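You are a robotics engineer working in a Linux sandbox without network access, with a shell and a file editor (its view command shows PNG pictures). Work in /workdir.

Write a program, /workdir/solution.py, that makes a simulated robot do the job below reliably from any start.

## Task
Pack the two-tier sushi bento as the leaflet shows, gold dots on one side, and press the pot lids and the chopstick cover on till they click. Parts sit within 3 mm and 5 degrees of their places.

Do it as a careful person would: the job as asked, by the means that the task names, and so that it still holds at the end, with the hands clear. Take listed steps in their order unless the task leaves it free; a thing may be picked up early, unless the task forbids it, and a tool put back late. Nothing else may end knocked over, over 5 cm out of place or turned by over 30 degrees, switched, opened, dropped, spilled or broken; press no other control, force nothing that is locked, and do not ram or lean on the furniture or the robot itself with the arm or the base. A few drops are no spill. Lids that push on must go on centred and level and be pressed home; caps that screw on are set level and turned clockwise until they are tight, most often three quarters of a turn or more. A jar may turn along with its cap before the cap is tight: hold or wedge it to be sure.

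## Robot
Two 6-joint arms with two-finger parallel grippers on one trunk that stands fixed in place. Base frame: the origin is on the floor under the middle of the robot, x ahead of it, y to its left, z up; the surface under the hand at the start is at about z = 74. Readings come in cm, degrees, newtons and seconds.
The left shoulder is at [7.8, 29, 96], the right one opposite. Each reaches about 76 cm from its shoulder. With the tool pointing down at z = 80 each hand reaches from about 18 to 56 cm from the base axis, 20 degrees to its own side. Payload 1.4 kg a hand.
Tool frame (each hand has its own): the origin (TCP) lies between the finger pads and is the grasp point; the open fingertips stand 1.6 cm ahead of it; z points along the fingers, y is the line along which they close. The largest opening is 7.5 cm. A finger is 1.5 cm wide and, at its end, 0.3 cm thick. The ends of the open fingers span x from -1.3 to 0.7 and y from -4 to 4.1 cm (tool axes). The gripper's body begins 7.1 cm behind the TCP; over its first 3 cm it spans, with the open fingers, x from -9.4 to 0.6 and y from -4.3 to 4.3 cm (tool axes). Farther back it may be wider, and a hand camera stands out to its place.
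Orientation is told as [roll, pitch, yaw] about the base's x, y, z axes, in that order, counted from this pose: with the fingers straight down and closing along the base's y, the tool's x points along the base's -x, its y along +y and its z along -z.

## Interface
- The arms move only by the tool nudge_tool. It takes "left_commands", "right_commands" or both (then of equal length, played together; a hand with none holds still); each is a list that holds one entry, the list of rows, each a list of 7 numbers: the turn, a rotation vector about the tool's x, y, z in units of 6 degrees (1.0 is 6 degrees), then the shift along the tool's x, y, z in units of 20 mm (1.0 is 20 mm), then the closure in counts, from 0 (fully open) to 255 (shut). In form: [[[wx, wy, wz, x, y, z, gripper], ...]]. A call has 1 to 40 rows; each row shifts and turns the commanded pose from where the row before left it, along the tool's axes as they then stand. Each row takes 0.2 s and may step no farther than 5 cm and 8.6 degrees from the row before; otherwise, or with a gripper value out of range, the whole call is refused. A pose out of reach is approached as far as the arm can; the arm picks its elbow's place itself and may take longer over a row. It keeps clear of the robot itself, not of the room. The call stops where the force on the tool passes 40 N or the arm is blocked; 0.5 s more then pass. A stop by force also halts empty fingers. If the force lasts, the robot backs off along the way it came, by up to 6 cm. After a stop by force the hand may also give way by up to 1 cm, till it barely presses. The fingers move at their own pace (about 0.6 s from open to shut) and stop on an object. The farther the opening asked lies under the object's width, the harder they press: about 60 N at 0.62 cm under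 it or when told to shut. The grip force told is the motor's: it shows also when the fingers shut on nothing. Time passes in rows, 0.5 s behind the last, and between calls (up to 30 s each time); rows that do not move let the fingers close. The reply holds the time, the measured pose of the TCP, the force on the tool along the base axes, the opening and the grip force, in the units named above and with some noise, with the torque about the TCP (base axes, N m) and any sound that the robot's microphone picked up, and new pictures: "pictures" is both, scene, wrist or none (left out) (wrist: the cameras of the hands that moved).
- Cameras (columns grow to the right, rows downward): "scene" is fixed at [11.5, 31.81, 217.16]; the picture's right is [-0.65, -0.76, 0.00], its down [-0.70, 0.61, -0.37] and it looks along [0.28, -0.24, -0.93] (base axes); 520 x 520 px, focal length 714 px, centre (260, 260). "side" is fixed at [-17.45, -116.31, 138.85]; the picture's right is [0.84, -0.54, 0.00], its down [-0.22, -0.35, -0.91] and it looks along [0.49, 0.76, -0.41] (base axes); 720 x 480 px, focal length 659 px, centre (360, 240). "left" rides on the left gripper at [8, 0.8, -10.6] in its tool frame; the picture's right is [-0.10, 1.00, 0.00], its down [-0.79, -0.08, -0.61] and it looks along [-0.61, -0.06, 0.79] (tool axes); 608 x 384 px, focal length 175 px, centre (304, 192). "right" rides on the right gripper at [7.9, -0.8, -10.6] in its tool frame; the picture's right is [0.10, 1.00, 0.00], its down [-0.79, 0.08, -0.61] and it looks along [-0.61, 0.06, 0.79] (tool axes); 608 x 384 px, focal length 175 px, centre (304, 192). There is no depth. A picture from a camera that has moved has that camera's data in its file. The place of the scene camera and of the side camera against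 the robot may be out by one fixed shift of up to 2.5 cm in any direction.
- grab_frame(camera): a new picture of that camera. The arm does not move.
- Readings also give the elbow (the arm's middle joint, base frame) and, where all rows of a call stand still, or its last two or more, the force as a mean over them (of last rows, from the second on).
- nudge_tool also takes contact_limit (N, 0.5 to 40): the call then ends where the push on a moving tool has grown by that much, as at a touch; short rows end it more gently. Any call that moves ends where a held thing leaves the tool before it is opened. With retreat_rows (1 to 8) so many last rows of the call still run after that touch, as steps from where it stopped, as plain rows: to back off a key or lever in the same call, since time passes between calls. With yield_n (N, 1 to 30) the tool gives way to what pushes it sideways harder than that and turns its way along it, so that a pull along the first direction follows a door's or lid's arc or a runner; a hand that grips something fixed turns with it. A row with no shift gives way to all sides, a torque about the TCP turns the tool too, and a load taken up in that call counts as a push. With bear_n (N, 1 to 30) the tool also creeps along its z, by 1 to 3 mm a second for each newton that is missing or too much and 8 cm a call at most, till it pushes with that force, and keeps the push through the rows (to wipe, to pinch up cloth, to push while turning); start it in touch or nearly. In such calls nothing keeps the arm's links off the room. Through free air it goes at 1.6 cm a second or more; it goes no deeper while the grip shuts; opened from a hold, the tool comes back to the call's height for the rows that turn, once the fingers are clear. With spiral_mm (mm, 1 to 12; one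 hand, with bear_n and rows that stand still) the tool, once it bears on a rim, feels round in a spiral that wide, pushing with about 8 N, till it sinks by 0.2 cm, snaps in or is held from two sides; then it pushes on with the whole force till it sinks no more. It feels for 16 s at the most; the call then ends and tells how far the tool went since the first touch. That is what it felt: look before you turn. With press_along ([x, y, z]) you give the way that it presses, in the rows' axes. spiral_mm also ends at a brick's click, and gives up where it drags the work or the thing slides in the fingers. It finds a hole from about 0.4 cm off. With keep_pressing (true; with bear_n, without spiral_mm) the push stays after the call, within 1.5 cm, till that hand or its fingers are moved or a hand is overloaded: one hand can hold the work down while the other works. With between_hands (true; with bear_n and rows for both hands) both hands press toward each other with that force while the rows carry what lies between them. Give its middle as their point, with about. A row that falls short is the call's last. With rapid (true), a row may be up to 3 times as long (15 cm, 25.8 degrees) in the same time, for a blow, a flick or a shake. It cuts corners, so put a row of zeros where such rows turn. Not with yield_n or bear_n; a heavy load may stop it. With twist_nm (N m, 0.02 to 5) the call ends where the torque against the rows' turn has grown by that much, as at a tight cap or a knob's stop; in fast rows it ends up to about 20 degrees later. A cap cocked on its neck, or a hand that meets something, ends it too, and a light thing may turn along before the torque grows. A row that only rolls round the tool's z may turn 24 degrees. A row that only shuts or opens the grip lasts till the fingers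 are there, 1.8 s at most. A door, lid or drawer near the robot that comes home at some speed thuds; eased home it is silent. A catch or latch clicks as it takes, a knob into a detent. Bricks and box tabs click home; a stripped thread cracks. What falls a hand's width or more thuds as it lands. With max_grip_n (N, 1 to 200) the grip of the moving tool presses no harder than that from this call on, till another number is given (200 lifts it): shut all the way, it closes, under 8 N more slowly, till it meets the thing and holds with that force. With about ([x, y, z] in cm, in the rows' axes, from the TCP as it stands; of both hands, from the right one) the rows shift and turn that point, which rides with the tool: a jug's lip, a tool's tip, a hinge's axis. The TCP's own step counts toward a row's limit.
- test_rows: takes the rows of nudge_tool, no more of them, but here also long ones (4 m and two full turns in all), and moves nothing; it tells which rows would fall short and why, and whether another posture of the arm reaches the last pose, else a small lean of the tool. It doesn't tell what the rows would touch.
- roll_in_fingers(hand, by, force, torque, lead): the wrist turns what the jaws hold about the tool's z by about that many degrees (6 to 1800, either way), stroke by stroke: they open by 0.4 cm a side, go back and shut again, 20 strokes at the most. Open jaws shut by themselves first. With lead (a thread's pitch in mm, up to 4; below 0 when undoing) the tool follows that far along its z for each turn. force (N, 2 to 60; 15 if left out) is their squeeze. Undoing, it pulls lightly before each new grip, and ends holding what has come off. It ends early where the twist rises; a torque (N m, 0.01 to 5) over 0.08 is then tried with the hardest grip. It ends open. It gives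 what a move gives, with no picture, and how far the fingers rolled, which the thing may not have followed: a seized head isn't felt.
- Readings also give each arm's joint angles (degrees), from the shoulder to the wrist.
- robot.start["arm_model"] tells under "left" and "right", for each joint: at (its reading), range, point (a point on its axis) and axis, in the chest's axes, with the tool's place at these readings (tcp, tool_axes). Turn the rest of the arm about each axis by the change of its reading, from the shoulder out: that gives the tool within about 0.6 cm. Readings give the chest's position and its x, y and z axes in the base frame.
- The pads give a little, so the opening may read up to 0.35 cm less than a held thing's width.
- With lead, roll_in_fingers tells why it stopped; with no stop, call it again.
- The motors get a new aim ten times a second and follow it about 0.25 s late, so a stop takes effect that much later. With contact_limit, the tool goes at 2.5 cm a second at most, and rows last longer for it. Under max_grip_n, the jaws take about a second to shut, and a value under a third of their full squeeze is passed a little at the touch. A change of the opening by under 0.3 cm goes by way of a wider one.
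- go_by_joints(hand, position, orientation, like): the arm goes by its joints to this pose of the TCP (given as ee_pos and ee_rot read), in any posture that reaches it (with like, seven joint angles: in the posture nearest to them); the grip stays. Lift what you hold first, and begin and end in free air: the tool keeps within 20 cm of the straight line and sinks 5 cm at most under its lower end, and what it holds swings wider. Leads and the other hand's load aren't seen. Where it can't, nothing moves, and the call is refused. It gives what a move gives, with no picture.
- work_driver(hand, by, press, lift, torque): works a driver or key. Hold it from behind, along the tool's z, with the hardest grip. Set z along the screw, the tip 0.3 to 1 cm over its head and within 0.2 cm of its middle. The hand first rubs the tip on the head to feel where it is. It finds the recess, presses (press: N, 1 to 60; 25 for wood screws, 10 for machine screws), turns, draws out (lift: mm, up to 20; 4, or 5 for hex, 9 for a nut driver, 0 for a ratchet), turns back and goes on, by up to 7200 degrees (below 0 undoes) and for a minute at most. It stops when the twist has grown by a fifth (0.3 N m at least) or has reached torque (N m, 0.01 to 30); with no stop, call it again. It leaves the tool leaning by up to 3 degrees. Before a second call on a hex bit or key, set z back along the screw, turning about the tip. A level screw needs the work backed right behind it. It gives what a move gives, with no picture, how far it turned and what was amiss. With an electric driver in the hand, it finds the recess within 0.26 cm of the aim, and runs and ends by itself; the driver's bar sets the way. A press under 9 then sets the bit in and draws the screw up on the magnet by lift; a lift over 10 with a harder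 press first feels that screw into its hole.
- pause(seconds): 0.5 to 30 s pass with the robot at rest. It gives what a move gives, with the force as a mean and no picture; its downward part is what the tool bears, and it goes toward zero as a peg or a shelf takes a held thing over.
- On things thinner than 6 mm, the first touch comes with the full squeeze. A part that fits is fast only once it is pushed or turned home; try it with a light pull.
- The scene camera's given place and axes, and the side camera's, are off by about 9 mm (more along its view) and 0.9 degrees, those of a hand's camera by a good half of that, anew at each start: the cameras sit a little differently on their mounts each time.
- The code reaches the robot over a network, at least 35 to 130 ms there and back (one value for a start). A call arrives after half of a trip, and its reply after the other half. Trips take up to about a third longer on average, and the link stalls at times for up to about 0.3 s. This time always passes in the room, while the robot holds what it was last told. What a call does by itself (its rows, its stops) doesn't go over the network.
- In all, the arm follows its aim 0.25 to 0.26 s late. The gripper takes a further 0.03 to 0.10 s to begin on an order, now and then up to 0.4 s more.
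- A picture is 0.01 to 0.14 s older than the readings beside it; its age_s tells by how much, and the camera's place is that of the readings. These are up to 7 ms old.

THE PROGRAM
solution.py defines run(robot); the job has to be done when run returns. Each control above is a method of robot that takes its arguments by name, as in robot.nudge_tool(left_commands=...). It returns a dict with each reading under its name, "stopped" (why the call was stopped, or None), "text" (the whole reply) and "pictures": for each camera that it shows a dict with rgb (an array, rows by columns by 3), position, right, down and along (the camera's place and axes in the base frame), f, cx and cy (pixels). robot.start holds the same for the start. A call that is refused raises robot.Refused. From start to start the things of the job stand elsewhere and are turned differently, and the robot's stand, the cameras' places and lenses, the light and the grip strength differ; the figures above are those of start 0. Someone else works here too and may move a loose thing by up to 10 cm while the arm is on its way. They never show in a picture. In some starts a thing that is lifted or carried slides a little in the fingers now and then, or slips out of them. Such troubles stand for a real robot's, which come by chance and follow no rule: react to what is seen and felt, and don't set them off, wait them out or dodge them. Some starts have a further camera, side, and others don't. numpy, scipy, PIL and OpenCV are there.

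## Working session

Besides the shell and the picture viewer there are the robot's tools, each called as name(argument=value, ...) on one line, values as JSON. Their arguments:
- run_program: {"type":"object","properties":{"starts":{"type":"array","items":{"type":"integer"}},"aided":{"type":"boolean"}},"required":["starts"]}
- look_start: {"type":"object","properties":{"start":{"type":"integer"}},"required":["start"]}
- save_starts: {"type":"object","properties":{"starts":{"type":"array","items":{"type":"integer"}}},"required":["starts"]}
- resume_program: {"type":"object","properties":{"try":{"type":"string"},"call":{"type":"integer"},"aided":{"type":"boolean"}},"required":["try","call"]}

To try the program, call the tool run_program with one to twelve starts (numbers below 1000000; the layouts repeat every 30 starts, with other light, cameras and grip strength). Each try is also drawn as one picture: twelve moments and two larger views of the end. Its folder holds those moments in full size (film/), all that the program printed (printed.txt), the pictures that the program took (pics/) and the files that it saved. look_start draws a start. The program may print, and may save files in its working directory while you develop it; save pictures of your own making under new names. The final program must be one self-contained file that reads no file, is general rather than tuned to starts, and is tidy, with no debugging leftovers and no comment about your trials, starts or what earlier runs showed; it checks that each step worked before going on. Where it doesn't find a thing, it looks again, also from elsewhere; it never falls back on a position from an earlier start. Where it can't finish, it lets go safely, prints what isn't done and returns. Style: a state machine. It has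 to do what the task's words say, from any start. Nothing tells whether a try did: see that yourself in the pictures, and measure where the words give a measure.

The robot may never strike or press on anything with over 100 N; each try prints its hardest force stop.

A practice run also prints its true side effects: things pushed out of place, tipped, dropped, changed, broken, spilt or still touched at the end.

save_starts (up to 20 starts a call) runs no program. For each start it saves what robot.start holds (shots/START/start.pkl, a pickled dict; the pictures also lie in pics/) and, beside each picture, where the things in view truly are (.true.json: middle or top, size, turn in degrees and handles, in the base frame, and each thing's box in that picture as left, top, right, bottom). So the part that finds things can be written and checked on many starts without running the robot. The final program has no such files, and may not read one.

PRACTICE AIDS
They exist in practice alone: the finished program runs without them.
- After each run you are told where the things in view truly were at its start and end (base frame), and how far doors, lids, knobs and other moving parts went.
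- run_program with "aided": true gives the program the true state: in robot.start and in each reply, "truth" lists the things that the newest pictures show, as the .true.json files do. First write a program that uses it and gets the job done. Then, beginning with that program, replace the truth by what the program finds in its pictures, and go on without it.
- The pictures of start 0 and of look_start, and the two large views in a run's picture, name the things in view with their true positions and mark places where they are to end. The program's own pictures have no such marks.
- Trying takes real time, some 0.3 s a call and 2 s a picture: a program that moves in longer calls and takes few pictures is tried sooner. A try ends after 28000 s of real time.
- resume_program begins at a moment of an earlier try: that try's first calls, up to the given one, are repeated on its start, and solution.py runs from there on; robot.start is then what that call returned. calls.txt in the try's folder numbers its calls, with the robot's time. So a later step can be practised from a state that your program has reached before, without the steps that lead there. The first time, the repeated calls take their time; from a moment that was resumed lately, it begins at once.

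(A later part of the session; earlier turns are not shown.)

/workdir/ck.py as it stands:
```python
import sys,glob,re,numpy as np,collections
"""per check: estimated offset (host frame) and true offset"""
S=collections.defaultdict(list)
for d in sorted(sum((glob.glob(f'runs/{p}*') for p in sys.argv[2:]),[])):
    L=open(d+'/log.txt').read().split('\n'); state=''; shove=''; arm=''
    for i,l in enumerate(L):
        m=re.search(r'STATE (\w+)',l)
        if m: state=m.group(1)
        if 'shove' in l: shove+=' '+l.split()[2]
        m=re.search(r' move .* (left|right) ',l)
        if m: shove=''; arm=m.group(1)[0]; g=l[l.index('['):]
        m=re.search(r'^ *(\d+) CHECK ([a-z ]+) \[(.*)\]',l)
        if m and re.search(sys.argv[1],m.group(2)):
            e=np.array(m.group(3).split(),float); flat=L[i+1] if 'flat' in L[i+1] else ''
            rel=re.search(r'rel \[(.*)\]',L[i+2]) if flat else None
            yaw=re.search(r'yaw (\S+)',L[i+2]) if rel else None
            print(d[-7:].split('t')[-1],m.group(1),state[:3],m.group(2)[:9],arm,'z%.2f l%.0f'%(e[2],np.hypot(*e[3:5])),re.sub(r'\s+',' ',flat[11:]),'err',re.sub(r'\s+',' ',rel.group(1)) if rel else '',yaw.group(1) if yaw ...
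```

```bash
cd /workdir && python ck.py "rice|divider|pot" 022_start6 022_start10 022_start14 | cut -c1-120
```

```text
10 92 CHE divider r z0.16 l1  [0. 0.08] 0.08 0.6 err 0.02 0.04 0.05 0.1 | shove 
10 148 CHE divider r z0.08 l0  [-0.03 0.01] 0.03 0.4 err 0.05 0.06 0.07 1.1 | shove 
10 841 INS divider r z0.09 l0  [-0.02 0.02] 0.03 0.6 err -0.03 0.06 0.14 0.7 | shove 
10 843 INS divider r z0.05 l0  [-0. 0.01] 0.01 0.2 err  0.01 -0.04 0.09 0.2 | shove 
10 963 CHE divider r z0.16 l1  [0.09 0.04] 0.09 0.3 err -0.02 0.09 0.06 0.3 | shove 
10 1020 CHE chilli po r z0.02 l2  [ 0.01 -0.02] 0.02 0.2 err  0.18 -0. -0.02 0.0 | shove 
10 1066 CHE peanut po r z0.02 l0  [-0.02 0.06] 0.07 0.0 err  0.07 0.02 -0.01 -0.0 | shove 
10 1154 CHE pot lid r z0.05 l0  [ 0.12 -0.04] 0.13 0.0 err   | shove 
10 1206 CHE pot lid r z0.04 l1  [-0.09 0.13] 0.16 0.0 err   | shove 
10 1264 CHE rice pape r z-0.09 l3  [ 0.01 -0.16] 0.16 0.7 err 0.06 0.09 0.01 -0.3 | shove  0.03
10 1332 CHE rice ball r z-0.16 l1  [ 0.14 -0.37] 0.39 0.8 err  0.24 -0.04 -0.01 0.2 | shove  0.22 0.20 0.08
10 1395 CHE rice ball r z0.19 l2  [ 0.1 -1.01] 1.01 1.1 err  0.1 -0.01 0.02 -0.2 | shove  0.19 0.16 0.07
10 1455 CHE rice ball r z0.14 l2  [ 0.11 -1.01] 1.01 1.8 err -0. -0.01 0.01 -1.0 | shove  0.14 0.11 0.06
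10 1522 CHE rice ball r z-0.29 l1  [ 0.07 -0.74] 0.74 1.5 err  0.17 -0.07 -0.02 -0.6 | shove  0.14 0.07
10 1587 CHE rice ball r z0.11 l2  [-0.04 -0.09] 0.10 0.6 err  0.01 -0.06 0.01 -0.5 | shove  0.22 0.12 0.25
10 1589 INS rice ball r z0.02 l1  [-0.05 -0.08] 0.10 0.7 err  0.02 -0.06 0.01 -0.7 | shove 
10 1591 INS rice pape r z0.05 l0  [-0.02 -0.15] 0.15 0.2 err -0.04 0.03 0.07 -0.1 | shove 
10 1593 INS divider r z0.13 l1  [0.09 0.04] 0.10 0.5 err -0.03 -0.02 0.16 -0.0 | shove 
14 97 CHE divider r z0.16 l2  [0.01 0. ] 0.01 0.4 err -0.05 -0.03 0.07 0.2 | shove 
14 148 CHE divider r z0.02 l0  [0.09 0.04] 0.10 0.2 err 0.15 0.09 0.05 -0.1 | shove 
14 819 INS divider r z0.06 l1  [ 0.02 -0.02] 0.03 0.5 err 0.11 0.04 0.1  -0.4 | shove 
14 821 INS divider r z0.05 l1  [ 0.03 -0.05] 0.06 0.5 err -0.04 -0.08 0.11 -0.2 | shove 
14 942 CHE divider r z0.10 l2  [0.04 0.03] 0.05 0.3 err -0.14 -0.01 0.07 -0.0 | shove 
14 986 CHE chilli po r z0.21 l3  [ 0.02 -0.05] 0.06 0.3 err -0. -0.01 0.01 0.0 | shove 
14 1030 CHE peanut po r z0.15 l1  [-0.05 -0. ] 0.05 0.1 err -0.03 -0.04 0.01 0.0 | shove 
14 1121 CHE pot lid r z0.13 l1  [-0.01 0.01] 0.02 0.0 err   | shove 
14 1165 CHE pot lid r z0.05 l1  [ 0.12 -0.01] 0.12 0.0 err   | shove 
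14 1239 CHE rice pape r z-0.11 l1  [ 0.07 -0.22] 0.23 0.6 err  0. -0. 0.01 -0.2 | shove  0.50 0.50 0.10
14 1293 CHE rice pape r z-0.14 l1  [ 0.03 -0.11] 0.11 0.4 err 0.02 0.04 0.01 -0.4 | shove  0.03
14 1344 CHE rice ball r z-0.14 l2  [ 0.16 -0.29] 0.33 1.8 err  0.19 -0.09 -0.01 -0.6 | shove  0.04
14 1402 CHE rice ball r z-0.26 l1  [ 0.16 -0.75] 0.76 0.6 err  0.22 -0.02 -0.03 -1.4 | shove  0.20 0.07
14 1447 CHE rice ball r z0.11 l2  [ 0.05 -0.03] 0.06 1.0 err  0.13 -0.07 0.01 -0.8 | shove  0.03
14 1449 INS rice ball r z0.01 l1  [ 0.07 -0.01] 0.07 1.1 err  0.15 -0.08 0.01 -0.8 | shove 
14 1451 INS rice pape r z0.07 l0  [ 0.03 -0.1 ] 0.11 0.5 err 0.13 0.04 0.08 -0.4 | shove 
14 1453 INS divider r z0.09 l0  [0.05 0.02] 0.05 0.2 err -0.02 -0.01 0.12 0.2 | shove 
6 123 CHE divider r z0.02 l5  [ 0.08 -0.09] 0.12 1.3 err  0.23 -0.14 0.05 0.4 | shove 
6 311 CHE divider r z0.14 l1  [-0.03 0.02] 0.04 0.3 err 0.03 0.05 0.06 -0.1 | shove 
6 1026 INS divider r z0.05 l0  [0.05 0.05] 0.07 0.3 err 0.14 0.08 0.1  -0.4 | shove 
6 1028 INS divider r z0.05 l0  [0.06 0.01] 0.06 0.6 err  0.17 -0.03 0.1  0.0 | shove 
6 1165 CHE divider r z-0.00 l4  [0.2 0.01] 0.20 2.1 err  0.1 -0.14 0.05 2.0 | shove 
6 1219 CHE chilli po r z0.03 l0  [0.06 0.02] 0.07 0.0 err  0.02 0.02 -0.  0.0 | shove 
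6 1272 CHE peanut po r z-0.03 l0  [-0.02 0.1 ] 0.10 0.0 err -0.02 0.01 -0.  -0.0 | shove 
6 1316 CHE pot lid r z-0.04 l1  [-0.02 0.1 ] 0.10 0.0 err   | shove 
6 1369 CHE pot lid r z-0.07 l1  [0. 0.02] 0.02 0.0 err   | shove 
6 1483 CHE rice pape r z-0.14 l1  [ 0.19 -0.07] 0.21 1.3 err  0.02 0.07 -0.  -0.6 | shove  0.08
6 1552 CHE rice pape r z-0.21 l1  [-0. -0.1] 0.10 0.0 err  0.07 0.06 -0.01 -0.3 | shove  0.14 0.41 0.11
6 1643 CHE rice ball r z0.13 l2  [ 0.09 -0.07] 0.11 0.6 err  0.09 -0.01 0.01 -0.5 | shove  0.03
6 1645 INS rice ball r z0.02 l1  [ 0.09 -0.06] 0.11 0.7 err  0.1 -0.01 0.01 -0.8 | shove 
6 1647 INS rice pape r z-0.01 l0  [-0.03 -0.1 ] 0.11 0.1 err -0.03 0.09 0.01 -0.3 | shove 
6 1649 INS divider r z0.12 l6  [ 0.45 -0.01] 0.45 4.0 err  0.42 -0.09 0.11 -0.1 | shove 
```

```bash
cd /workdir && cp -r m bak/m_0215 && wc -l m/*.py && cat m/h_task.py | head -420
```

```text
   242 m/a_geometry.py
   220 m/b_parts.py
   289 m/c_vision.py
   256 m/d_world.py
   182 m/e_arm.py
   156 m/f_sight.py
   370 m/g_space.py
   426 m/h_task.py
  2141 total


# -------------------------------------------------------------------------------------- the job

# A step puts a part of some kind on its seat in the frame of the host, through close fits that begin at
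# some height over the seat and have so much play along its x and y. A part with a push is pressed on till it clicks.
Step = namedtuple('Step', 'kind host seat gates push', defaults=((), 0.0))
Gate = namedtuple('Gate', 'height play')
# A move takes a part to a seat; with no host, that is a free spot from where another move can take it on.
Move = namedtuple('Move', 'cost arm grasp host seat')

UPPER_FLOOR = FOOT + FLOOR
SLOT, RIM, RING = [Gate(3.8, (0.3, 0)), Gate(2.85, (0, 0.09))], [Gate(FOOT, (0.1, 0.1))], [Gate(0.5, (0.15, 0.15))]
STEPS = [
    *(Step(DIVIDER, BLACK_TIER, upright(x, 0, FLOOR, 90), SLOT) for x in (SLOT_X, -SLOT_X)),
    *(Step(MAKI[filling], BLACK_TIER, shift(x, y, FLOOR))
      for filling, x in (('carrot', -CELL_X), ('avocado', 0), ('cabbage', CELL_X)) for y in (ROW_Y, -ROW_Y)),
    Step(RED_TIER, BLACK_TIER, shift(z=TIER_HEIGHT - FOOT), RIM),
    Step(DIVIDER, RED_TIER, upright(SLOT_X, 0, UPPER_FLOOR, 90), SLOT),
    Step(CHILLI_POT, RED_TIER, shift(CELL_X, ROW_Y, UPPER_FLOOR), RING),
    Step(PEANUT_POT, RED_TIER, shift(CELL_X, -ROW_Y, UPPER_FLOOR), RING),
    *(Step(POT_LID, pot, shift(z=1.6), [Gate(0.6, (0.12, 0.12))], 25) for pot in (CHILLI_POT, PEANUT_POT)),
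    Step(ROLL, RED_TIER, shift(-6.3, 0, UPPER_FLOOR)),
    Step(BALL, RED_TIER, shift(-0.6, 0, UPPER_FLOOR)),
    Step(LID, RED_TIER, shift(z=TIER_HEIGHT), RIM),
    *(Step(CHOPSTICK, LID, shift(0, y, CRADLE_BED), [Gate(0.9, (0, 0.2))]) for y in (CRADLE_Y, -CRADLE_Y)),
    Step(COVER, LID, shift(z=PLATE_TOP), [Gate(1.5, (0.15, 0.15))], 34),
]
KINDS = [step.kind for step in STEPS]
NUDGES = np.array([(1, 0), (-1, 0), (0, 1), (0, -1), (1, 1), (-1, -1), (1, -1), (-1, 1), (2, 0), (-2, 0), (0, 2), (0, -2)])
PATIENCE = 8


class State(Enum):
    SURVEY = auto()
    CHOOSE = auto()
    SEARCH = auto()
    LOCATE = auto()
    PLAN = auto()
    APPROACH = auto()
    GRASP = auto()
    CARRY = auto()
    SET_DOWN = auto()
    RELEASE = auto()
    PRESS = auto()
    CHECK = auto()
    INSPECT = auto()
    RECOVER = auto()
    PUT_BACK = auto()
    FINISH = auto()
    DONE = auto()


class Job:
    """The state machine. Each state is a method that returns the next state."""

    def __init__(self, robot):
        self.robot, self.space = robot, Workspace(robot)
        self.model = self.space.model
        self.placed, self.uncovered = [None] * len(STEPS), []
        self.troubles, self.redone = [[] for _ in STEPS], [0] * len(STEPS)
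        self.index, self.part, self.move, self.origin, self.clicks = 0, None, None, None, 0

    def run(self, state):
        while state is not State.DONE:
            state = checkpoint(self, state)  #D
            try:
                state = getattr(self, state.name.lower())()
            except (Trouble, self.robot.Refused, np.linalg.LinAlgError) as trouble:
                log('TROUBLE', trouble)  #D
                state = self.after(state, trouble)
        if not all(self.placed):
            print('Not done:', ', '.join(step.kind.name for step, part in zip(STEPS, self.placed) if not part))
            print('Because', self.troubles[self.index][-1])

    def after(self, state, trouble):
        """The state that follows some trouble."""
        self.troubles[self.index].append(str(trouble))
        if not self.given_up():
            return State.SURVEY if state is State.SURVEY else State.RECOVER
        if state is State.FINISH:
            return State.DONE
        return State.PUT_BACK if state is not State.PUT_BACK and self.move and self.move.arm.held else State.FINISH

    def given_up(self):
        return len(self.troubles[self.index]) > PATIENCE or self.redone[self.index] > 4

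    @property
    def step(self):
        return STEPS[self.index]

    def parts(self, kind):
        return [part for part in self.model.parts if part.kind is kind]

    def seat(self, step):
        return self.parts(step.host)[0].world() @ step.seat

    def goal(self, offset=(0, 0)):
        """Where the present move is to leave the part."""
        return nearest_turn(self.part.kind.period, frame(self.move.host) @ self.move.seat @ shift(*offset), self.part.world())

    def grip(self):
        """Where the tool has to be to grasp the part."""
        grasp = self.move.grasp.reaching()
        return nearest_turn(self.part.kind.period, self.part.world(), self.move.arm.pose() @ inverse(grasp.pose)) @ grasp.pose

    def holding(self):
        """Whether the fingers stand as wide as the part."""
        return max(self.move.grasp.width - 0.6, 0.1) < self.move.arm.width < self.move.grasp.width + 0.6

    def sits(self, index, within):
        """Measures by sight whether the part of a step sits in its place."""
        step, part = STEPS[index], self.placed[index]
        host = self.parts(step.host)[0]
        if not self.space.identify(part, host):
            return False
        seat = nearest_turn(part.kind.period, self.seat(step), part.world())
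        log('CHECK', part, step_of(inverse(seat) @ part.world()) * [1, 1, 1, 57, 57, 57])  #D
        if abs(miss(part.world(), seat)[1]) > 0.3 or lean_of(part.world()) > (1.5 if part.kind.large else 6):
            return False
        self.model.lay_flat(part, host, step.seat)
        aside, _, turned = miss(part.world(), nearest_turn(part.kind.period, self.seat(step), part.world()))
        log('  flat', step_of(inverse(self.seat(step)) @ part.world())[:2], '%.2f %.1f' % (aside, turned))  #D
        compare(self.space, [part, host])  #D
        return aside < (0.45 if step.gates else within) and turned < 18 * within

    def undo(self, index):
        """Marks a step as still to be done."""
        self.index, self.placed[index] = index, None
        self.redone[index] += 1
        if self.given_up():
            raise Trouble(f'the {self.step.kind.name} does not stay in its place')

    # States

    def survey(self):
        """Finds everything from above, and learns the errors of arms and cameras."""
        space = self.space
        space.look_from_above()
        self.model.parts.clear()
        space.find(LEAFLET, 1, [space.scene])
        dark = space.add(BLACK_TIER, min(space.candidates(LID, [space.scene], 2), key=lambda hit: abs(hit.y)))
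        space.calibrate(space.right, dark, (BLACK_TIER, LID))
        space.register(dark)
        for kind in (LID if dark.kind is BLACK_TIER else BLACK_TIER, RED_TIER, COVER):
            for part in space.find(kind, 1, [space.scene] + space.recent):
                space.register(part)
        space.complete(KINDS)
        snap(space, space.scene, space.overhead, [], [])  #D
        space.calibrate(space.left, dark, (dark.kind,))
        if not any(map(space.identify, self.parts(BLACK_TIER))):
            raise Trouble('the black tier is not to be found')
        return State.CHOOSE

    def choose(self):
        """Takes up the first step that is not done, with the part for it that lies nearest to its seat."""
        if all(self.placed):
            return State.FINISH
        self.index = self.placed.index(None)
        if self.step.kind.large and self.uncovered:
            return State.INSPECT
        loose = [part for part in self.parts(self.step.kind) if part not in self.placed]
        if not loose:
            return State.SEARCH
        self.part = min(loose, key=lambda part: miss(part.world(), self.seat(self.step))[0])
        return State.LOCATE

    def search(self):
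        """Looks all over the table for a part that is not where it was."""
        self.part = self.space.seek(self.step.kind)
        if not self.part:
            raise Trouble(f'the {self.step.kind.name} is not to be found')
        return State.PLAN

    def locate(self):
        if not self.space.confirm(self.part):
            raise Trouble(f'the {self.part} is not where it was')
        return State.PLAN

    def plan(self):
        """Chooses the arm and the grasp, and a spot to set the part down on the way if one move will not do."""
        space, part, seat = self.space, self.part, self.seat(self.step)
        moves, detour = [], 20 if part.kind is DIVIDER else 8 if part.kind.large else 2.5
        for arm in space.arms:
            cost, grasp = space.best_grasp(arm, part, part.world(), seat, True)
            moves.append(Move(cost, arm, grasp, self.parts(self.step.host)[0], self.step.seat))
        self.move = min(moves, key=lambda move: move.cost)
        if self.move.cost > detour + 1.5:
            for spot in space.free_spots(part, seat):
                onward = detour + min(space.best_grasp(arm, part, spot, seat, True, self.move.cost)[0] for arm in space.arms)
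                for arm in space.arms:
                    cost, grasp = space.best_grasp(arm, part, part.world(), spot, False, self.move.cost - onward)
                    if cost + onward < self.move.cost:
                        self.move = Move(cost + onward, arm, grasp, None, spot)
        if self.move.grasp is None:
            raise Trouble(f'the {part} is out of reach')
        log('move', part, self.move.arm.side, '%.1f' % self.move.cost, self.move.host, step_of(self.move.grasp.pose @ DOWN) * [1, 1, 1, 57, 57, 57])  #D
        return State.APPROACH

    def approach(self):
        """Brings the open fingers about the part; where one of them is lower, it comes down well clear of the part."""
        space, part, (_, arm, grasp, _, _) = self.space, self.part, self.move
        planned = space.effort(arm, part, part.world(), grasp.reaching(), 1.6)[1]
        if planned is None:
            raise Trouble(f'the {part} is out of reach')
        closing = planned[:3, 1]
        clear = shift(*-1.3 * closing[:2] * closing[2])
        arm.opening = min(grasp.width + 1.6, WIDEST)
        space.travel(arm, space.hover(arm, clear @ planned))
        for height in (min(part.kind.height, 2.5) + 0.3, 0):
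            if not space.look(arm, part)[0] or miss(self.grip(), planned)[0] > 2:
                raise Trouble(f'the {part} is not where it was')
            arm.settle(shift(z=miss(arm.pose(), self.grip())[1]) @ clear @ self.grip(), 0.15, 1.0)
            arm.descend(clear @ self.grip(), height)
            if miss(arm.pose(), self.grip())[1] > height + 0.5 + abs(closing[2]):
                raise Trouble(f'the fingers met something on their way to the {part}')
        return State.GRASP

    def grasp(self):
        """Shuts the fingers, lifts the part a little and makes sure that it has come along."""
        space, part, (_, arm, grasp, _, _) = self.space, self.part, self.move
        space.look(arm, part)
        if not arm.settle(self.grip(), 0.08, 0.15):
            arm.slide(self.grip())
        arm.shut(part.kind.squeeze)
        log('width', arm.width, grasp.width, arm.reply[arm.side + '_gripper_force'], step_of(inverse(self.grip()) @ arm.pose()) * [1, 1, 1, 57, 57, 57])  #D
        if not self.holding():
            raise Trouble(f'the fingers missed the {part}')
        space.take_hold(arm, part, grasp)
        self.origin = arm.pose()
        arm.rise(2.0)
        seen = space.look(arm, part)[0]
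        if (seen is False and grasp.width < 1) or not self.holding():
            raise Trouble(f'the {part} has not come along')
        log('in hand', step_of(part.pose @ grasp.pose) * [1, 1, 1, 57, 57, 57])  #D
        return State.CARRY

    def carry(self):
        """Takes the part over its seat; a large one stays high, so that it does not hide its host."""
        space, part, (_, arm, grasp, host, seat) = self.space, self.part, self.move
        tool = space.effort(arm, part, frame(host) @ seat, grasp._replace(pose=inverse(part.pose)), 0.8)[1]
        if tool is None:
            tool = space.effort(arm, part, frame(host) @ seat, grasp, 0.8)[1]
        if tool is None:
            raise Trouble(f'the {part} cannot be set down as it is held')
        space.travel(arm, space.hover(arm, tool, 7 if part.kind.large else 2))
        return State.SET_DOWN

    def watch(self):
        """Looks at the held part and its host, and tells how far the part is from its goal."""
        seen = self.space.look(self.move.arm, self.part, self.move.host)
        if not self.holding():
            raise Trouble(f'the {self.part} is not in the hand')
        if self.move.host and seen[1] is False:
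            raise Trouble(f'the {self.move.host} is not where it was')
        return miss(self.part.world(), self.goal())

    def align(self, offset, height, within):
        """Brings the held part to this height over its seat, by sight; tells whether it got there."""
        arm, part = self.move.arm, self.part
        for _ in range(5):
            self.watch()
            tool = self.goal(offset) @ inverse(part.pose)
            aside, above, turned = miss(part.world(), self.goal(offset))
            log('  align %.2f: %.2f %.2f %.1f' % (height, aside, above, turned))  #D
            error, low = aside + turned * DEG * part.kind.radius / 3, above < height + 0.3
            if error < within and low:
                break
            if error > 0.3 and not low:
                arm.settle(shift(z=above) @ tool, 0.15, 0.5)
            if not arm.descend(tool, height if above < height + 4 else height + 2):
                return False
            if above < height + 4 and not arm.settle(shift(z=height) @ tool, within * 0.6, 0.15):
                return False
            if error < 2 * within and low:
                break
        return True

    def enter(self, gate, offset):
        """Lowers the held part through a close fit; where it meets an edge it is lifted and tried a little
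        aside. Gives the offset at which it went in. A large part hides its host, so it is left on the edge,
        where both can be seen before it is taken up again."""
        arm, part, last = self.move.arm, self.part, gate is self.step.gates[-1]
        nudges = [nudge * gate.play for nudge in NUDGES if (nudge * gate.play != 0).sum() == (nudge != 0).sum()]
        nudges = [0, 0] + (nudges[:8] if self.redone[self.index] or not part.kind.large else [])
        for tries, nudge in enumerate(nudges, 1):
            if self.align(offset + nudge, gate.height + (0.5 if part.kind.radius > 6 else 0.35), 0.1):
                tool = self.goal(offset + nudge) @ inverse(part.pose)
                arm.descend(tool, gate.height - (0.2 if last else 0.55), 0.3)
                if last:
                    arm.descend(tool, -1.0)
            if last and self.step.push and arm.clicks == self.clicks:
                arm.push(place(part.pose, part.kind.height * UP[None])[0], 10, gate.height + 0.3)
            height = self.watch()[1]
            log('  seated?', offset + nudge, step_of(inverse(self.goal()) @ part.world()) * [1, 1, 1, 57, 57, 57], arm.clicks - self.clicks)  #D
            deep = gate.height - 0.25 if self.step.push or not last else min(gate.height / 2 + 0.03, 0.6)
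            if height < deep or (self.step.push and arm.clicks > self.clicks):
                return offset + nudge
            if part.kind.large and tries == len(nudges) and height < gate.height + 0.5:
                return offset + nudge
            arm.rise(max(gate.height - height, 0) + 1.0)
        raise Trouble(f'the {part} does not go in')

    def set_down(self):
        """Lowers the part onto its seat. One that has no close fit there is then slid to its exact place."""
        (_, arm, _, host, seat), part = self.move, self.part
        self.clicks, offset = arm.clicks, np.zeros(2)
        if host and self.step.gates:
            for gate in self.step.gates:
                offset = self.enter(gate, offset)
            return State.RELEASE
        if self.align(offset, 0.35, 0.1 if host else 0.4):
            arm.descend(self.goal() @ inverse(part.pose), -1.0, 0.4)
        height = self.watch()[1]
        log('  seated?', step_of(inverse(self.goal()) @ part.world()) * [1, 1, 1, 57, 57, 57])  #D
        if height > (0.45 if host else 1.0):
            raise Trouble(f'the {part} meets something on its way down')
        if host:
            self.model.lay_flat(part, host, seat)
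            for _ in range(3):
                aside, _, turned = miss(part.world(), self.goal())
                log('  shove %.2f %.1f' % (aside, turned))  #D
                if aside < 0.1 and turned < 2:
                    break
                arm.settle(shift(z=0.05) @ self.goal() @ inverse(part.pose), 0.06, 0.1)
                self.watch()
        return State.RELEASE

    def release(self):
        arm, host = self.move.arm, self.move.host
        self.space.let_go(arm, host)
        if host is None:
            return State.LOCATE
        return State.PRESS if self.step.push and arm.clicks == self.clicks else State.CHECK

    def press(self):
        """Presses the part home with the shut fingers."""
        space, part, arm = self.space, self.part, self.move.arm
        seen = space.identify(part, self.move.host)
        log('before press', step_of(inverse(self.goal()) @ part.world()) * [1, 1, 1, 57, 57, 57])  #D
        if not seen or miss(part.world(), self.goal())[0] > 0.35:
            return State.CHECK
        for x in (0, 7, -7) if part.kind.large else (0,):
            top = np.array([[x, 0, part.kind.height]])
            tool = space.poke(arm, place(part.world(), top)[0])
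            arm.shut(20)
            space.travel(arm, space.hover(arm, tool, 2))
            space.look(arm, self.move.host, part)
            tool = space.poke(arm, place(part.world(), top)[0])
            arm.descend(tool, 0.5)
            arm.settle(shift(z=0.5) @ tool, 0.1, 0.2)
            arm.descend(tool, -1.0, 0.4)
            arm.push(FINGERTIP * UP, self.step.push, 1.5)
            log('pressed', miss(arm.pose(), tool), arm.clicks - self.clicks)  #D
            arm.rise(2.0)
            if arm.clicks > self.clicks:
                break
        return State.CHECK

    def check(self):
        """Accepts the step if its part has clicked, or sits well."""
        self.placed[self.index] = self.part
        if self.step.push:
            self.sits(self.index, 0.27)  #D
            if self.move.arm.clicks == self.clicks:
                self.undo(self.index)
        elif self.sits(self.index, 0.2 if self.redone[self.index] < 2 else 0.27):
            self.uncovered.append(self.index)
        else:
            self.undo(self.index)
        return State.CHOOSE

    def inspect(self):
        """Makes sure that the parts have stayed in their places, before they are covered."""
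        while self.uncovered:
            index = self.uncovered[-1]
            well = len(self.placed[index].family()) > 1 or self.sits(index, 0.27)
            self.uncovered.pop()
            if not well:
                self.undo(index)
                break
        return State.CHOOSE

    def recover(self):
        """Gets the hands clear, and finds out what has moved."""
        space, arm = self.space, self.move and self.move.arm
        if arm and arm.held and not self.holding():
            seat = self.seat(self.step)
            inside = self.parts(BLACK_TIER)[0].kind.hull.distance(
                place(inverse(self.parts(BLACK_TIER)[0].world()), arm.held.world()[None, :3, 3]) * [1, 1, 0], 1) < 0.5
            space.drop(arm, seat[2, 3] if inside else rest_height(self.part.kind), spread(1.5, 0.5, 8, 15))
            arm.open(self.move.grasp.width + 0.8)
            if space.confirm(self.part):
                return State.PLAN
        elif arm and not arm.held and not arm.opening:
            arm.open(arm.width + 1.0)
        if arm and arm.held and (self.part.kind.large or len(self.troubles[self.index]) % 3 == 0 and self.part.kind is not DIVIDER):
            return State.PUT_BACK
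        space.refresh(KINDS)
        if arm and arm.held:
            if self.move.host and not space.identify(self.move.host):
                raise Trouble(f'the {self.move.host} is not to be found')
            return State.CARRY
        return State.CHOOSE

    def put_back(self):
        """Lays the held part down where it was taken from."""
        space, arm = self.space, self.move.arm
        space.travel(arm, space.hover(arm, self.origin, 2))
        arm.settle(shift(z=miss(arm.pose(), self.origin)[1]) @ self.origin, 0.1, 0.5)
        arm.descend(self.origin, -0.5)
        space.let_go(arm, None)
        return State.FINISH if self.given_up() else State.LOCATE

    def finish(self):
        """Takes the hands clear; what one still holds is first lowered till it rests."""
        for arm in self.space.arms:
            if arm.held:
                arm.descend(arm.pose(), TABLE - arm.held.world()[2, 3] - 0.5)
                self.space.let_go(arm, None)
```

```bash
cd /workdir && cat m/e_arm.py m/f_sight.py
```

```text
# ------------------------------------------------------------------------------------- the arms

# Joint angles at which an arm is out of the overhead camera's view, and out of the other arm's way.
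ASIDE = np.array([-85, -20, 105, 85, 0, 0])
REST = {'right': ASIDE, 'left': np.array([12, -35, 112, 88, 0, 0])}


class Trouble(Exception):
    """Something did not go as planned."""


def camera_pose(picture):
    pose = shift(*picture['position'])
    pose[:3, :3] = Rotation.from_matrix(np.array([picture[axis] for axis in ('right', 'down', 'along')]).T).as_matrix()
    return pose


def miss(pose, goal):
    """How far a pose is from a goal: sideways, upward and in degrees."""
    offset = pose[:3, 3] - goal[:3, 3]
    return norm(offset[:2]), offset[2], norm(step_of(inverse(goal) @ pose)[3:]) / DEG


class Arm:
    """One arm with its hand and camera. Poses are true ones, as far as the model knows them; aim is
    the commanded pose, which the soft joints trail."""

    def __init__(self, robot, model, side):
        self.robot, self.side = robot, side
        self.foot = (6.0, 30.0 if side == 'left' else -30.0)
        self.tool = Tool(model, self.foot)
        self.take(robot.start)
        self.aim, self.opening = self.tool.reading, WIDEST
        mount = inverse(self.aim) @ camera_pose(robot.start['pictures'][side])
        self.camera = Node(model, self.tool, mount, spread(0.3, 0.6, 0.5, 0.5))
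        self.gain, self.held, self.clicks = None, None, 0

    def take(self, reply):
        pose = shift(*reply[self.side + '_ee_pos'])
        pose[:3, :3] = Rotation.from_euler('xyz', reply[self.side + '_ee_rot'], degrees=True).as_matrix()
        self.tool.read(pose @ DOWN)
        self.reply, self.width = reply, reply[self.side + '_width']

    def pose(self):
        return self.tool.world()

    def play(self, aims, hold=1, **options):
        """Commands these poses in turn, and holds the last for some rows. Tells why it stopped, if it did."""
        way, closure = [self.aim], float(np.clip(255 * (1 - self.opening / WIDEST), 0, 255))
        for aim in aims:
            step = step_of(inverse(way[-1]) @ aim)
            count = math.ceil(max(norm(step[:3]) / 4.5, norm(step[3:]) / (8 * DEG), 1))
            way += [way[-1] @ pose_of(step * (k + 1) / count) for k in range(count)]
        way += [way[-1]] * hold
        steps = [step_of(inverse(a) @ b) for a, b in zip(way, way[1:])]
        rows = [[*map(float, step[3:] / (6 * DEG)), *map(float, step[:3] / 2), closure] for step in steps]
        for first in range(0, len(rows), 40):
            self.take(self.robot.nudge_tool(**{self.side + '_commands': [rows[first:first + 40]]}, **options))
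            self.clicks += sum(str(self.reply.get('heard')).count(sound) for sound in ('snap', 'click'))
            stopped = self.reply['stopped'] or next((key for key in self.reply if 'out of reach' in key), None)
            self.aim = self.tool.reading if stopped else way[min(first + 40, len(rows))]
            if stopped:
                return stopped
        return None

    def move(self, aims, hold=1, **options):
        stopped = self.play(aims, hold, **options)
        if stopped:
            raise Trouble(f'the {self.side} arm stopped: {stopped}')

    def held_back(self, sideways, upward):
        """Whether the tool trails its aim by more than this; it may also sag, the more with a large load."""
        aside, above, _ = miss(self.tool.reading, self.aim)
        sag = 1.0 if self.held and self.held.kind.large else 0.0
        return aside > sideways + sag or not -2.2 - sag < above < upward

    def ease(self):
        """Takes the aim back to the tool, so that the arm no longer pushes."""
        step = step_of(inverse(self.aim) @ self.tool.reading)
        count = math.ceil(norm(step[:3]) + 1)
        self.move([self.aim @ pose_of(step * (k + 1) / count) for k in range(count)])
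        if self.held_back(1.5, 1.5):
            self.aim = self.tool.reading

    def swing(self, waypoints):
        """Goes through free air by way of these joint angles."""
        aims = [self.aim]
        for q in waypoints:
            start = backward(self.foot, aims[-1])
            poses = [forward(self.foot, between)[0] for between in np.linspace(start, q, 7)]
            steps = np.array([step_of(inverse(a) @ b) for a, b in zip(poses, poses[1:])])
            count = math.ceil(6 * max(norm(steps[:, :3]).max() / 3, norm(steps[:, 3:]).max() / (7 * DEG)) + 1e-6)
            aims += [forward(self.foot, between)[0] for between in [*np.linspace(start, q, count + 1)[1:], q]]
        self.move(aims[1:], 0)
        log('  swing', self.side, len(aims), self.tool.angles, 'lead', self.aim[:3, 3] - self.tool.reading[:3, 3])  #D
        if self.held_back(2.0, 2.0) or any('leant on' in key for key in self.reply):
            self.ease()
            raise Trouble(f'the {self.side} hand is held back')

    def line(self, pose, pace):
        """The aims that take the tool straight to a pose, with the aim as far ahead as it is now."""
        end = self.tool.reading_for(pose) @ inverse(self.tool.reading) @ self.aim
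        step = step_of(inverse(self.aim) @ end)
        if norm(step[3:]) > 25 * DEG:
            raise Trouble(f'the {self.side} hand would have to turn close to things')
        count = math.ceil(max(norm(step[:3]) / pace, norm(step[3:]) / (4 * DEG)) + 1e-6)
        angles = backward(self.foot, np.array([self.aim @ pose_of(step * (k + 1) / count) for k in range(count)]))
        return [forward(self.foot, q)[0] for q in np.clip(angles, JOINT_LOW, JOINT_HIGH)]

    def slide(self, pose, pace=1.0):
        self.move(self.line(pose, pace))

    def settle(self, pose, sideways=0.05, upward=0.1):
        """Corrects the aim till the tool is at the pose, as near as friction allows. Tells whether its way was free."""
        for _ in range(7):
            aside, above, turned = miss(self.pose(), pose)
            log('    settle', step_of(inverse(pose) @ self.pose()) * [1, 1, 1, 57, 57, 57], self.aim[:3, 3] - self.tool.reading[:3, 3])  #D
            if aside < sideways and abs(above) < upward and turned < 8 * sideways:
                break
            self.slide(pose)
            if self.held_back(1.2, 1.3):
                log('    settle held back', self.aim[:3, 3] - self.tool.reading[:3, 3])  #D
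                self.ease()
                return False
        return True

    def rise(self, height):
        """Goes up by this much, and makes up for what the joints' friction takes of it."""
        goal = shift(z=height) @ self.pose()
        for _ in range(3):
            self.slide(goal, 0.5)
            if miss(self.pose(), goal)[1] > -0.4:
                break

    def descend(self, pose, height, stride=0.6):
        """Goes down over a pose till it is that high above it, or meets something. Tells whether it got there."""
        above, forces = miss(self.pose(), pose)[1], [self.reply[self.side + '_force'][2]]
        for _ in range(8 + 2 * abs(int((above - height) / stride))):
            if above < height + 0.15:
                return True
            self.slide(shift(z=max(above - stride, height)) @ pose, 0.4)
            before, above, lead = above, miss(self.pose(), pose)[1], miss(self.tool.reading, self.aim)[1]
            forces.append(self.reply[self.side + '_force'][2])
            log('    descend %.2f aside %.2f lead %.2f' % (above, miss(self.pose(), pose)[0], lead), self.reply[self.side + '_force'])  #D
            if self.held_back(1.5, 1.3) or (before - above < stride / 2 and lead > 0.6
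                                            and forces[-1] > np.median(forces[:-1]) + 2.5):
                self.move([shift(z=(lead - 0.35) * k / 2) @ self.aim for k in (1, 2)])
                break
        return False

    def push(self, point, force, travel):
        """Pushes straight down at a point of the tool, harder and harder, till something clicks, the force
        is reached or the tool has gone that far; then eases off."""
        clicks, start = self.clicks, self.pose()
        for load in np.arange(4, force + 1, 3):
            at = place(self.tool.reading, point[None])[0]
            torques = forward(self.foot, self.tool.angles)[1].T @ np.r_[-UP, np.cross(at, -UP)] * load
            aim = forward(self.foot, self.tool.angles + torques / JOINT_STIFFNESS)[0]
            self.move([self.aim @ pose_of(step_of(inverse(self.aim) @ aim) / 2), aim])
            log('    push', load, (self.pose() - start)[:3, 3], self.reply[self.side + '_force'], self.reply[self.side + '_moment'], self.clicks)  #D
            if self.clicks > clicks or miss(self.pose(), start)[1] < -travel or miss(self.pose(), start)[0] > 0.8:
                break
        self.ease()

    def open(self, opening):
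        self.opening = min(opening, WIDEST)
        self.move([], 3)

    def shut(self, squeeze):
        self.opening = 0.0
        self.move([], 6, max_grip_n=squeeze)

    def picture(self):
        self.move([], 1, pictures='wrist')
        return self.reply['pictures'][self.side]

    def view(self, picture):
        view = View(picture, self.gain, self.camera.world())
        hide_gripper(view, inverse(self.camera.pose), self.width)
        return view


# ------------------------------------------------------------------------- keeping track by sight

def rest_spread(kind):
    """How well the pose of a part is known that was found lying about; food may lie on a mat or on its edge."""
    if kind in (*MAKI.values(), ROLL, BALL):
        return spread(0.5, 0.3, 8, 8)
    if kind in (DIVIDER, CHOPSTICK):
        return spread(0.5, 0.1, 1.5, 4)
    return spread(0.5, 0.03, 0.2, 4)


def rest_height(kind):
    return TABLE + {DIVIDER: 0.4, CHOPSTICK: 1.2}.get(kind, 0.3 if kind in (*MAKI.values(), ROLL, BALL) else 0.0)


def measure(model, view, camera, part, members=None):
    """Fits the outlines of a part, or of some that move with it, and tells how surprising the result is."""
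    relative, _, prior = model.relation(part, camera)
    doubt = math.sqrt(np.trace(prior[:3, :3]) / 2)
    blur = doubt * view.focal / norm(relative[:3, 3])
    starts, view.pose, pose = [np.zeros(6)], camera.world(), part.world()
    if blur > 4 and lean_of(pose) < 25:
        turned = min(3 * math.sqrt(prior[5, 5]) / DEG, part.kind.period / 2)
        yaws = yaw_of(pose) + np.linspace(-turned, turned, 1 + 2 * int(turned * part.kind.radius / 40))
        rivals = [other for other in model.parts if other.kind is part.kind and other is not part]
        reach = min([3 * doubt] + [norm(other.world()[:2, 3] - pose[:2, 3]) / 2 for other in rivals])
        hit = search([view], part.kind, pose[2, 3], pose[:2, 3] - reach, pose[:2, 3] + reach,
                     yaws if len(yaws) > 1 else [yaw_of(pose)])[0]
        if hit.score > 0.25:
            found = upright(hit.x, hit.y, pose[2, 3], hit.yaw) @ turn('z', -yaw_of(pose)) @ shift(*-pose[:3, 3]) @ pose
            starts.append(step_of(inverse(pose) @ found))
    fits = [model.fit(view, camera, part, members or [part], start, (9, 6, 4, 3, 2) if blur > 2 else (5, 3, 2))
            for start in starts]
    fit = max(fits, key=lambda fit: fit.share * math.sqrt(fit.seen))
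    surprise = fit.step @ np.linalg.solve(prior, fit.step)
    log('    match', part, fit.seen, '%.2f' % fit.share, 'chi %.0f' % surprise, 'blur %.1f' % blur, fit.step * [1, 1, 1, 57, 57, 57])  #D
    return fit, surprise


def match(model, view, camera, part, least=0.5, most=25, members=None):
    """Corrects the model by a part's outlines in a view, if at least this share of them is found, with at
    most this surprise. Tells whether that is so, or gives None if too little of them is in sight."""
    fit, surprise = measure(model, view, camera, part, members)
    if fit.seen < 15:
        return None
    if fit.share < least or surprise > most:
        return False
    model.absorb(part, camera, fit)
    read_mark(model, view, camera, part)
    return True


def follow(model, view, camera, part, sizes=(0.4, 1.5, 4.0), least=0.6):
    """Finds a part again that has been pushed, with all that rides on it, or has slid in the fingers."""
    held, members = isinstance(part.parent, Tool), part.family()
    top = max(members, key=lambda each: (each.kind.large, each.world()[2, 3])) if part.kind.large else part
    for size in sizes:
        covariance = model.covariance.copy()
        lean = min(10 * size, 15) if held or not part.kind.large else 2 if part.parent else 0
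        model.loosen(part, spread(size, size if held else 0.3 if lean else 0, lean, 25 * size / part.kind.radius))
        if match(model, view, camera, top, least + 0.03 * size, members=members):
            return True
        model.covariance = covariance
    return False


def track(model, view, camera, part):
    """Like match, but allows that the part, or the stack that it belongs to, has moved."""
    result = match(model, view, camera, part)
    if result is False and part.base() is not part and follow(model, view, camera, part.base()):
        result = match(model, view, camera, part)
    return follow(model, view, camera, part) if result is False else result


def track_held(model, view, camera, part):
    """Like track, for a part in the camera's own hand: the same sight again tells nothing new."""
    covariance = model.covariance.copy()
    model.loosen(part, spread(0.03, 0.1, 1.0, 0.6))
    fit, surprise = measure(model, view, camera, part)
    relative = inverse(camera.world()) @ part.world()
    before, after = (place(pose, part.kind.body.corners) for pose in (relative, relative @ pose_of(fit.step)))
    moved = np.median(norm(view.pixels(after) - view.pixels(before)))
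    found = fit.seen >= 15 and fit.share > 0.5 and surprise < 25
    if found and moved > 0.5:
        model.absorb(part, camera, fit)
    else:
        model.covariance = covariance
    if found:
        read_mark(model, view, camera, part)
        return True
    return None if fit.seen < 15 else follow(model, view, camera, part, (0.4, 1.5))


def notice(model, view, camera, part):
    """Uses a part that happens to be in sight, but only where its outlines are plain."""
    fit, surprise = measure(model, view, camera, part)
    if fit.seen >= 15 and fit.share > 0.75:
        if surprise < 10:
            model.absorb(part, camera, fit)
            read_mark(model, view, camera, part)
        else:
            follow(model, view, camera, part, (0.4,), 0.75)


def read_mark(model, view, camera, part):
    """Gathers evidence on which way round a part lies, and turns it in the model if need be."""
    view.pose = camera.world()
    if part.kind.mark:
        part.facing += mark_shown(model, view, part, 0) - mark_shown(model, view, part, 180)
    elif part.kind is CHOPSTICK:
        part.facing += read_ends(model, view, camera, part)
    if part.facing < 0:
        part.spin(180)
        part.facing *= -1


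def mark_shown(model, view, part, angle):
    """From 1 if the mark shows where the part, so turned, would have it, to -1 if it does not; 0 if that is not in sight."""
    mark, pose = part.kind.mark, part.world() @ turn('z', angle)
    points = place(pose, mark.points)
    sight, pixels = view.pose[:3, 3] - points.mean(0), view.project(points)[None]
    sharp = sight @ pose[:3, :3] @ mark.facing / norm(sight) ** 2 * view.focal > 3
    if sharp and sample(view.clear, pixels).min() > 0.99 and model.visible(part, view.pose[:3, 3], points).all():
        return np.clip(sample(view.shows(mark.colours), pixels).mean() * 3 - 1, -1, 1)
    return 0.0


def read_ends(model, view, camera, part):
    """Finds the ends of a chopstick from its width along its line. Tells how sure it is that the tip
    is where the model has it: from 1 to -1."""
    along, across, shifts = np.arange(-130, 131) / 10, np.arange(-17, 18) / 20, np.arange(-35, 36) / 10
    points = place(part.world(), np.stack(np.broadcast_arrays(along[:, None], across, 0.45), -1))
    pixels = view.project(points)
    seen = (sample(view.clear, pixels).min(1) > 0.99) & model.visible(part, view.pose[:3, 3], points[:, 17] + 0.15 * UP)
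    seen &= norm(pixels[:, -1] - pixels[:, 0]) > 10
    light = np.exp(cv2.blur(sample(view.yellowness(), pixels), (1, 3)))
    ground = np.where(across < 0, light[:, :5].mean(1, keepdims=True), light[:, -5:].mean(1, keepdims=True))
    peak = light[:, 14:21].max(1, keepdims=True)
    ridge = (peak > 1.12 * ground).all(1)
    seen &= ridge | (peak < 1.12 * ground).all(1)
    body = ridge & seen & (np.abs(along) < 6)
    if body.sum() < 20:
        return 0.0
    width = ridge * np.clip((light - ground) / np.maximum(peak - ground, 1), 0, 1)[:, 5:-5].sum(1)
    shapes = np.interp(np.array([1, -1])[:, None, None] * (along - shifts[:, None]), (-8.5, 5.6, 8.5), (1, 1, 0.5), 0, 0)
    costs = np.minimum(np.abs(width / np.median(width[body]) - shapes), 0.5) @ seen / 10
    sense, best = np.unravel_index(costs.argmin(), costs.shape)
    log('    ends', sense, shifts[best], '%.2f %.2f %.2f/%.2f' % (*costs.min(1), costs[:, np.abs(shifts - shifts[best]) > 0.55].min(), seen.sum() / 110))  #D
    if costs[:, np.abs(shifts - shifts[best]) > 0.55].min() < costs.min() + 0.15 or costs.min() > seen.sum() / 110:
        return 0.0
    if abs(shifts[best]) > 0.25:
        model.loosen(part, np.r_[2 * abs(shifts[best]), np.zeros(5)])
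        model.absorb(part, camera, Fit(np.r_[shifts[best], np.zeros(5)], np.diag([25.0, 0, 0, 0, 0, 0]), 0, 0))
    return np.clip((costs[1].min() - costs[0].min()) * 3, -1, 1)
```

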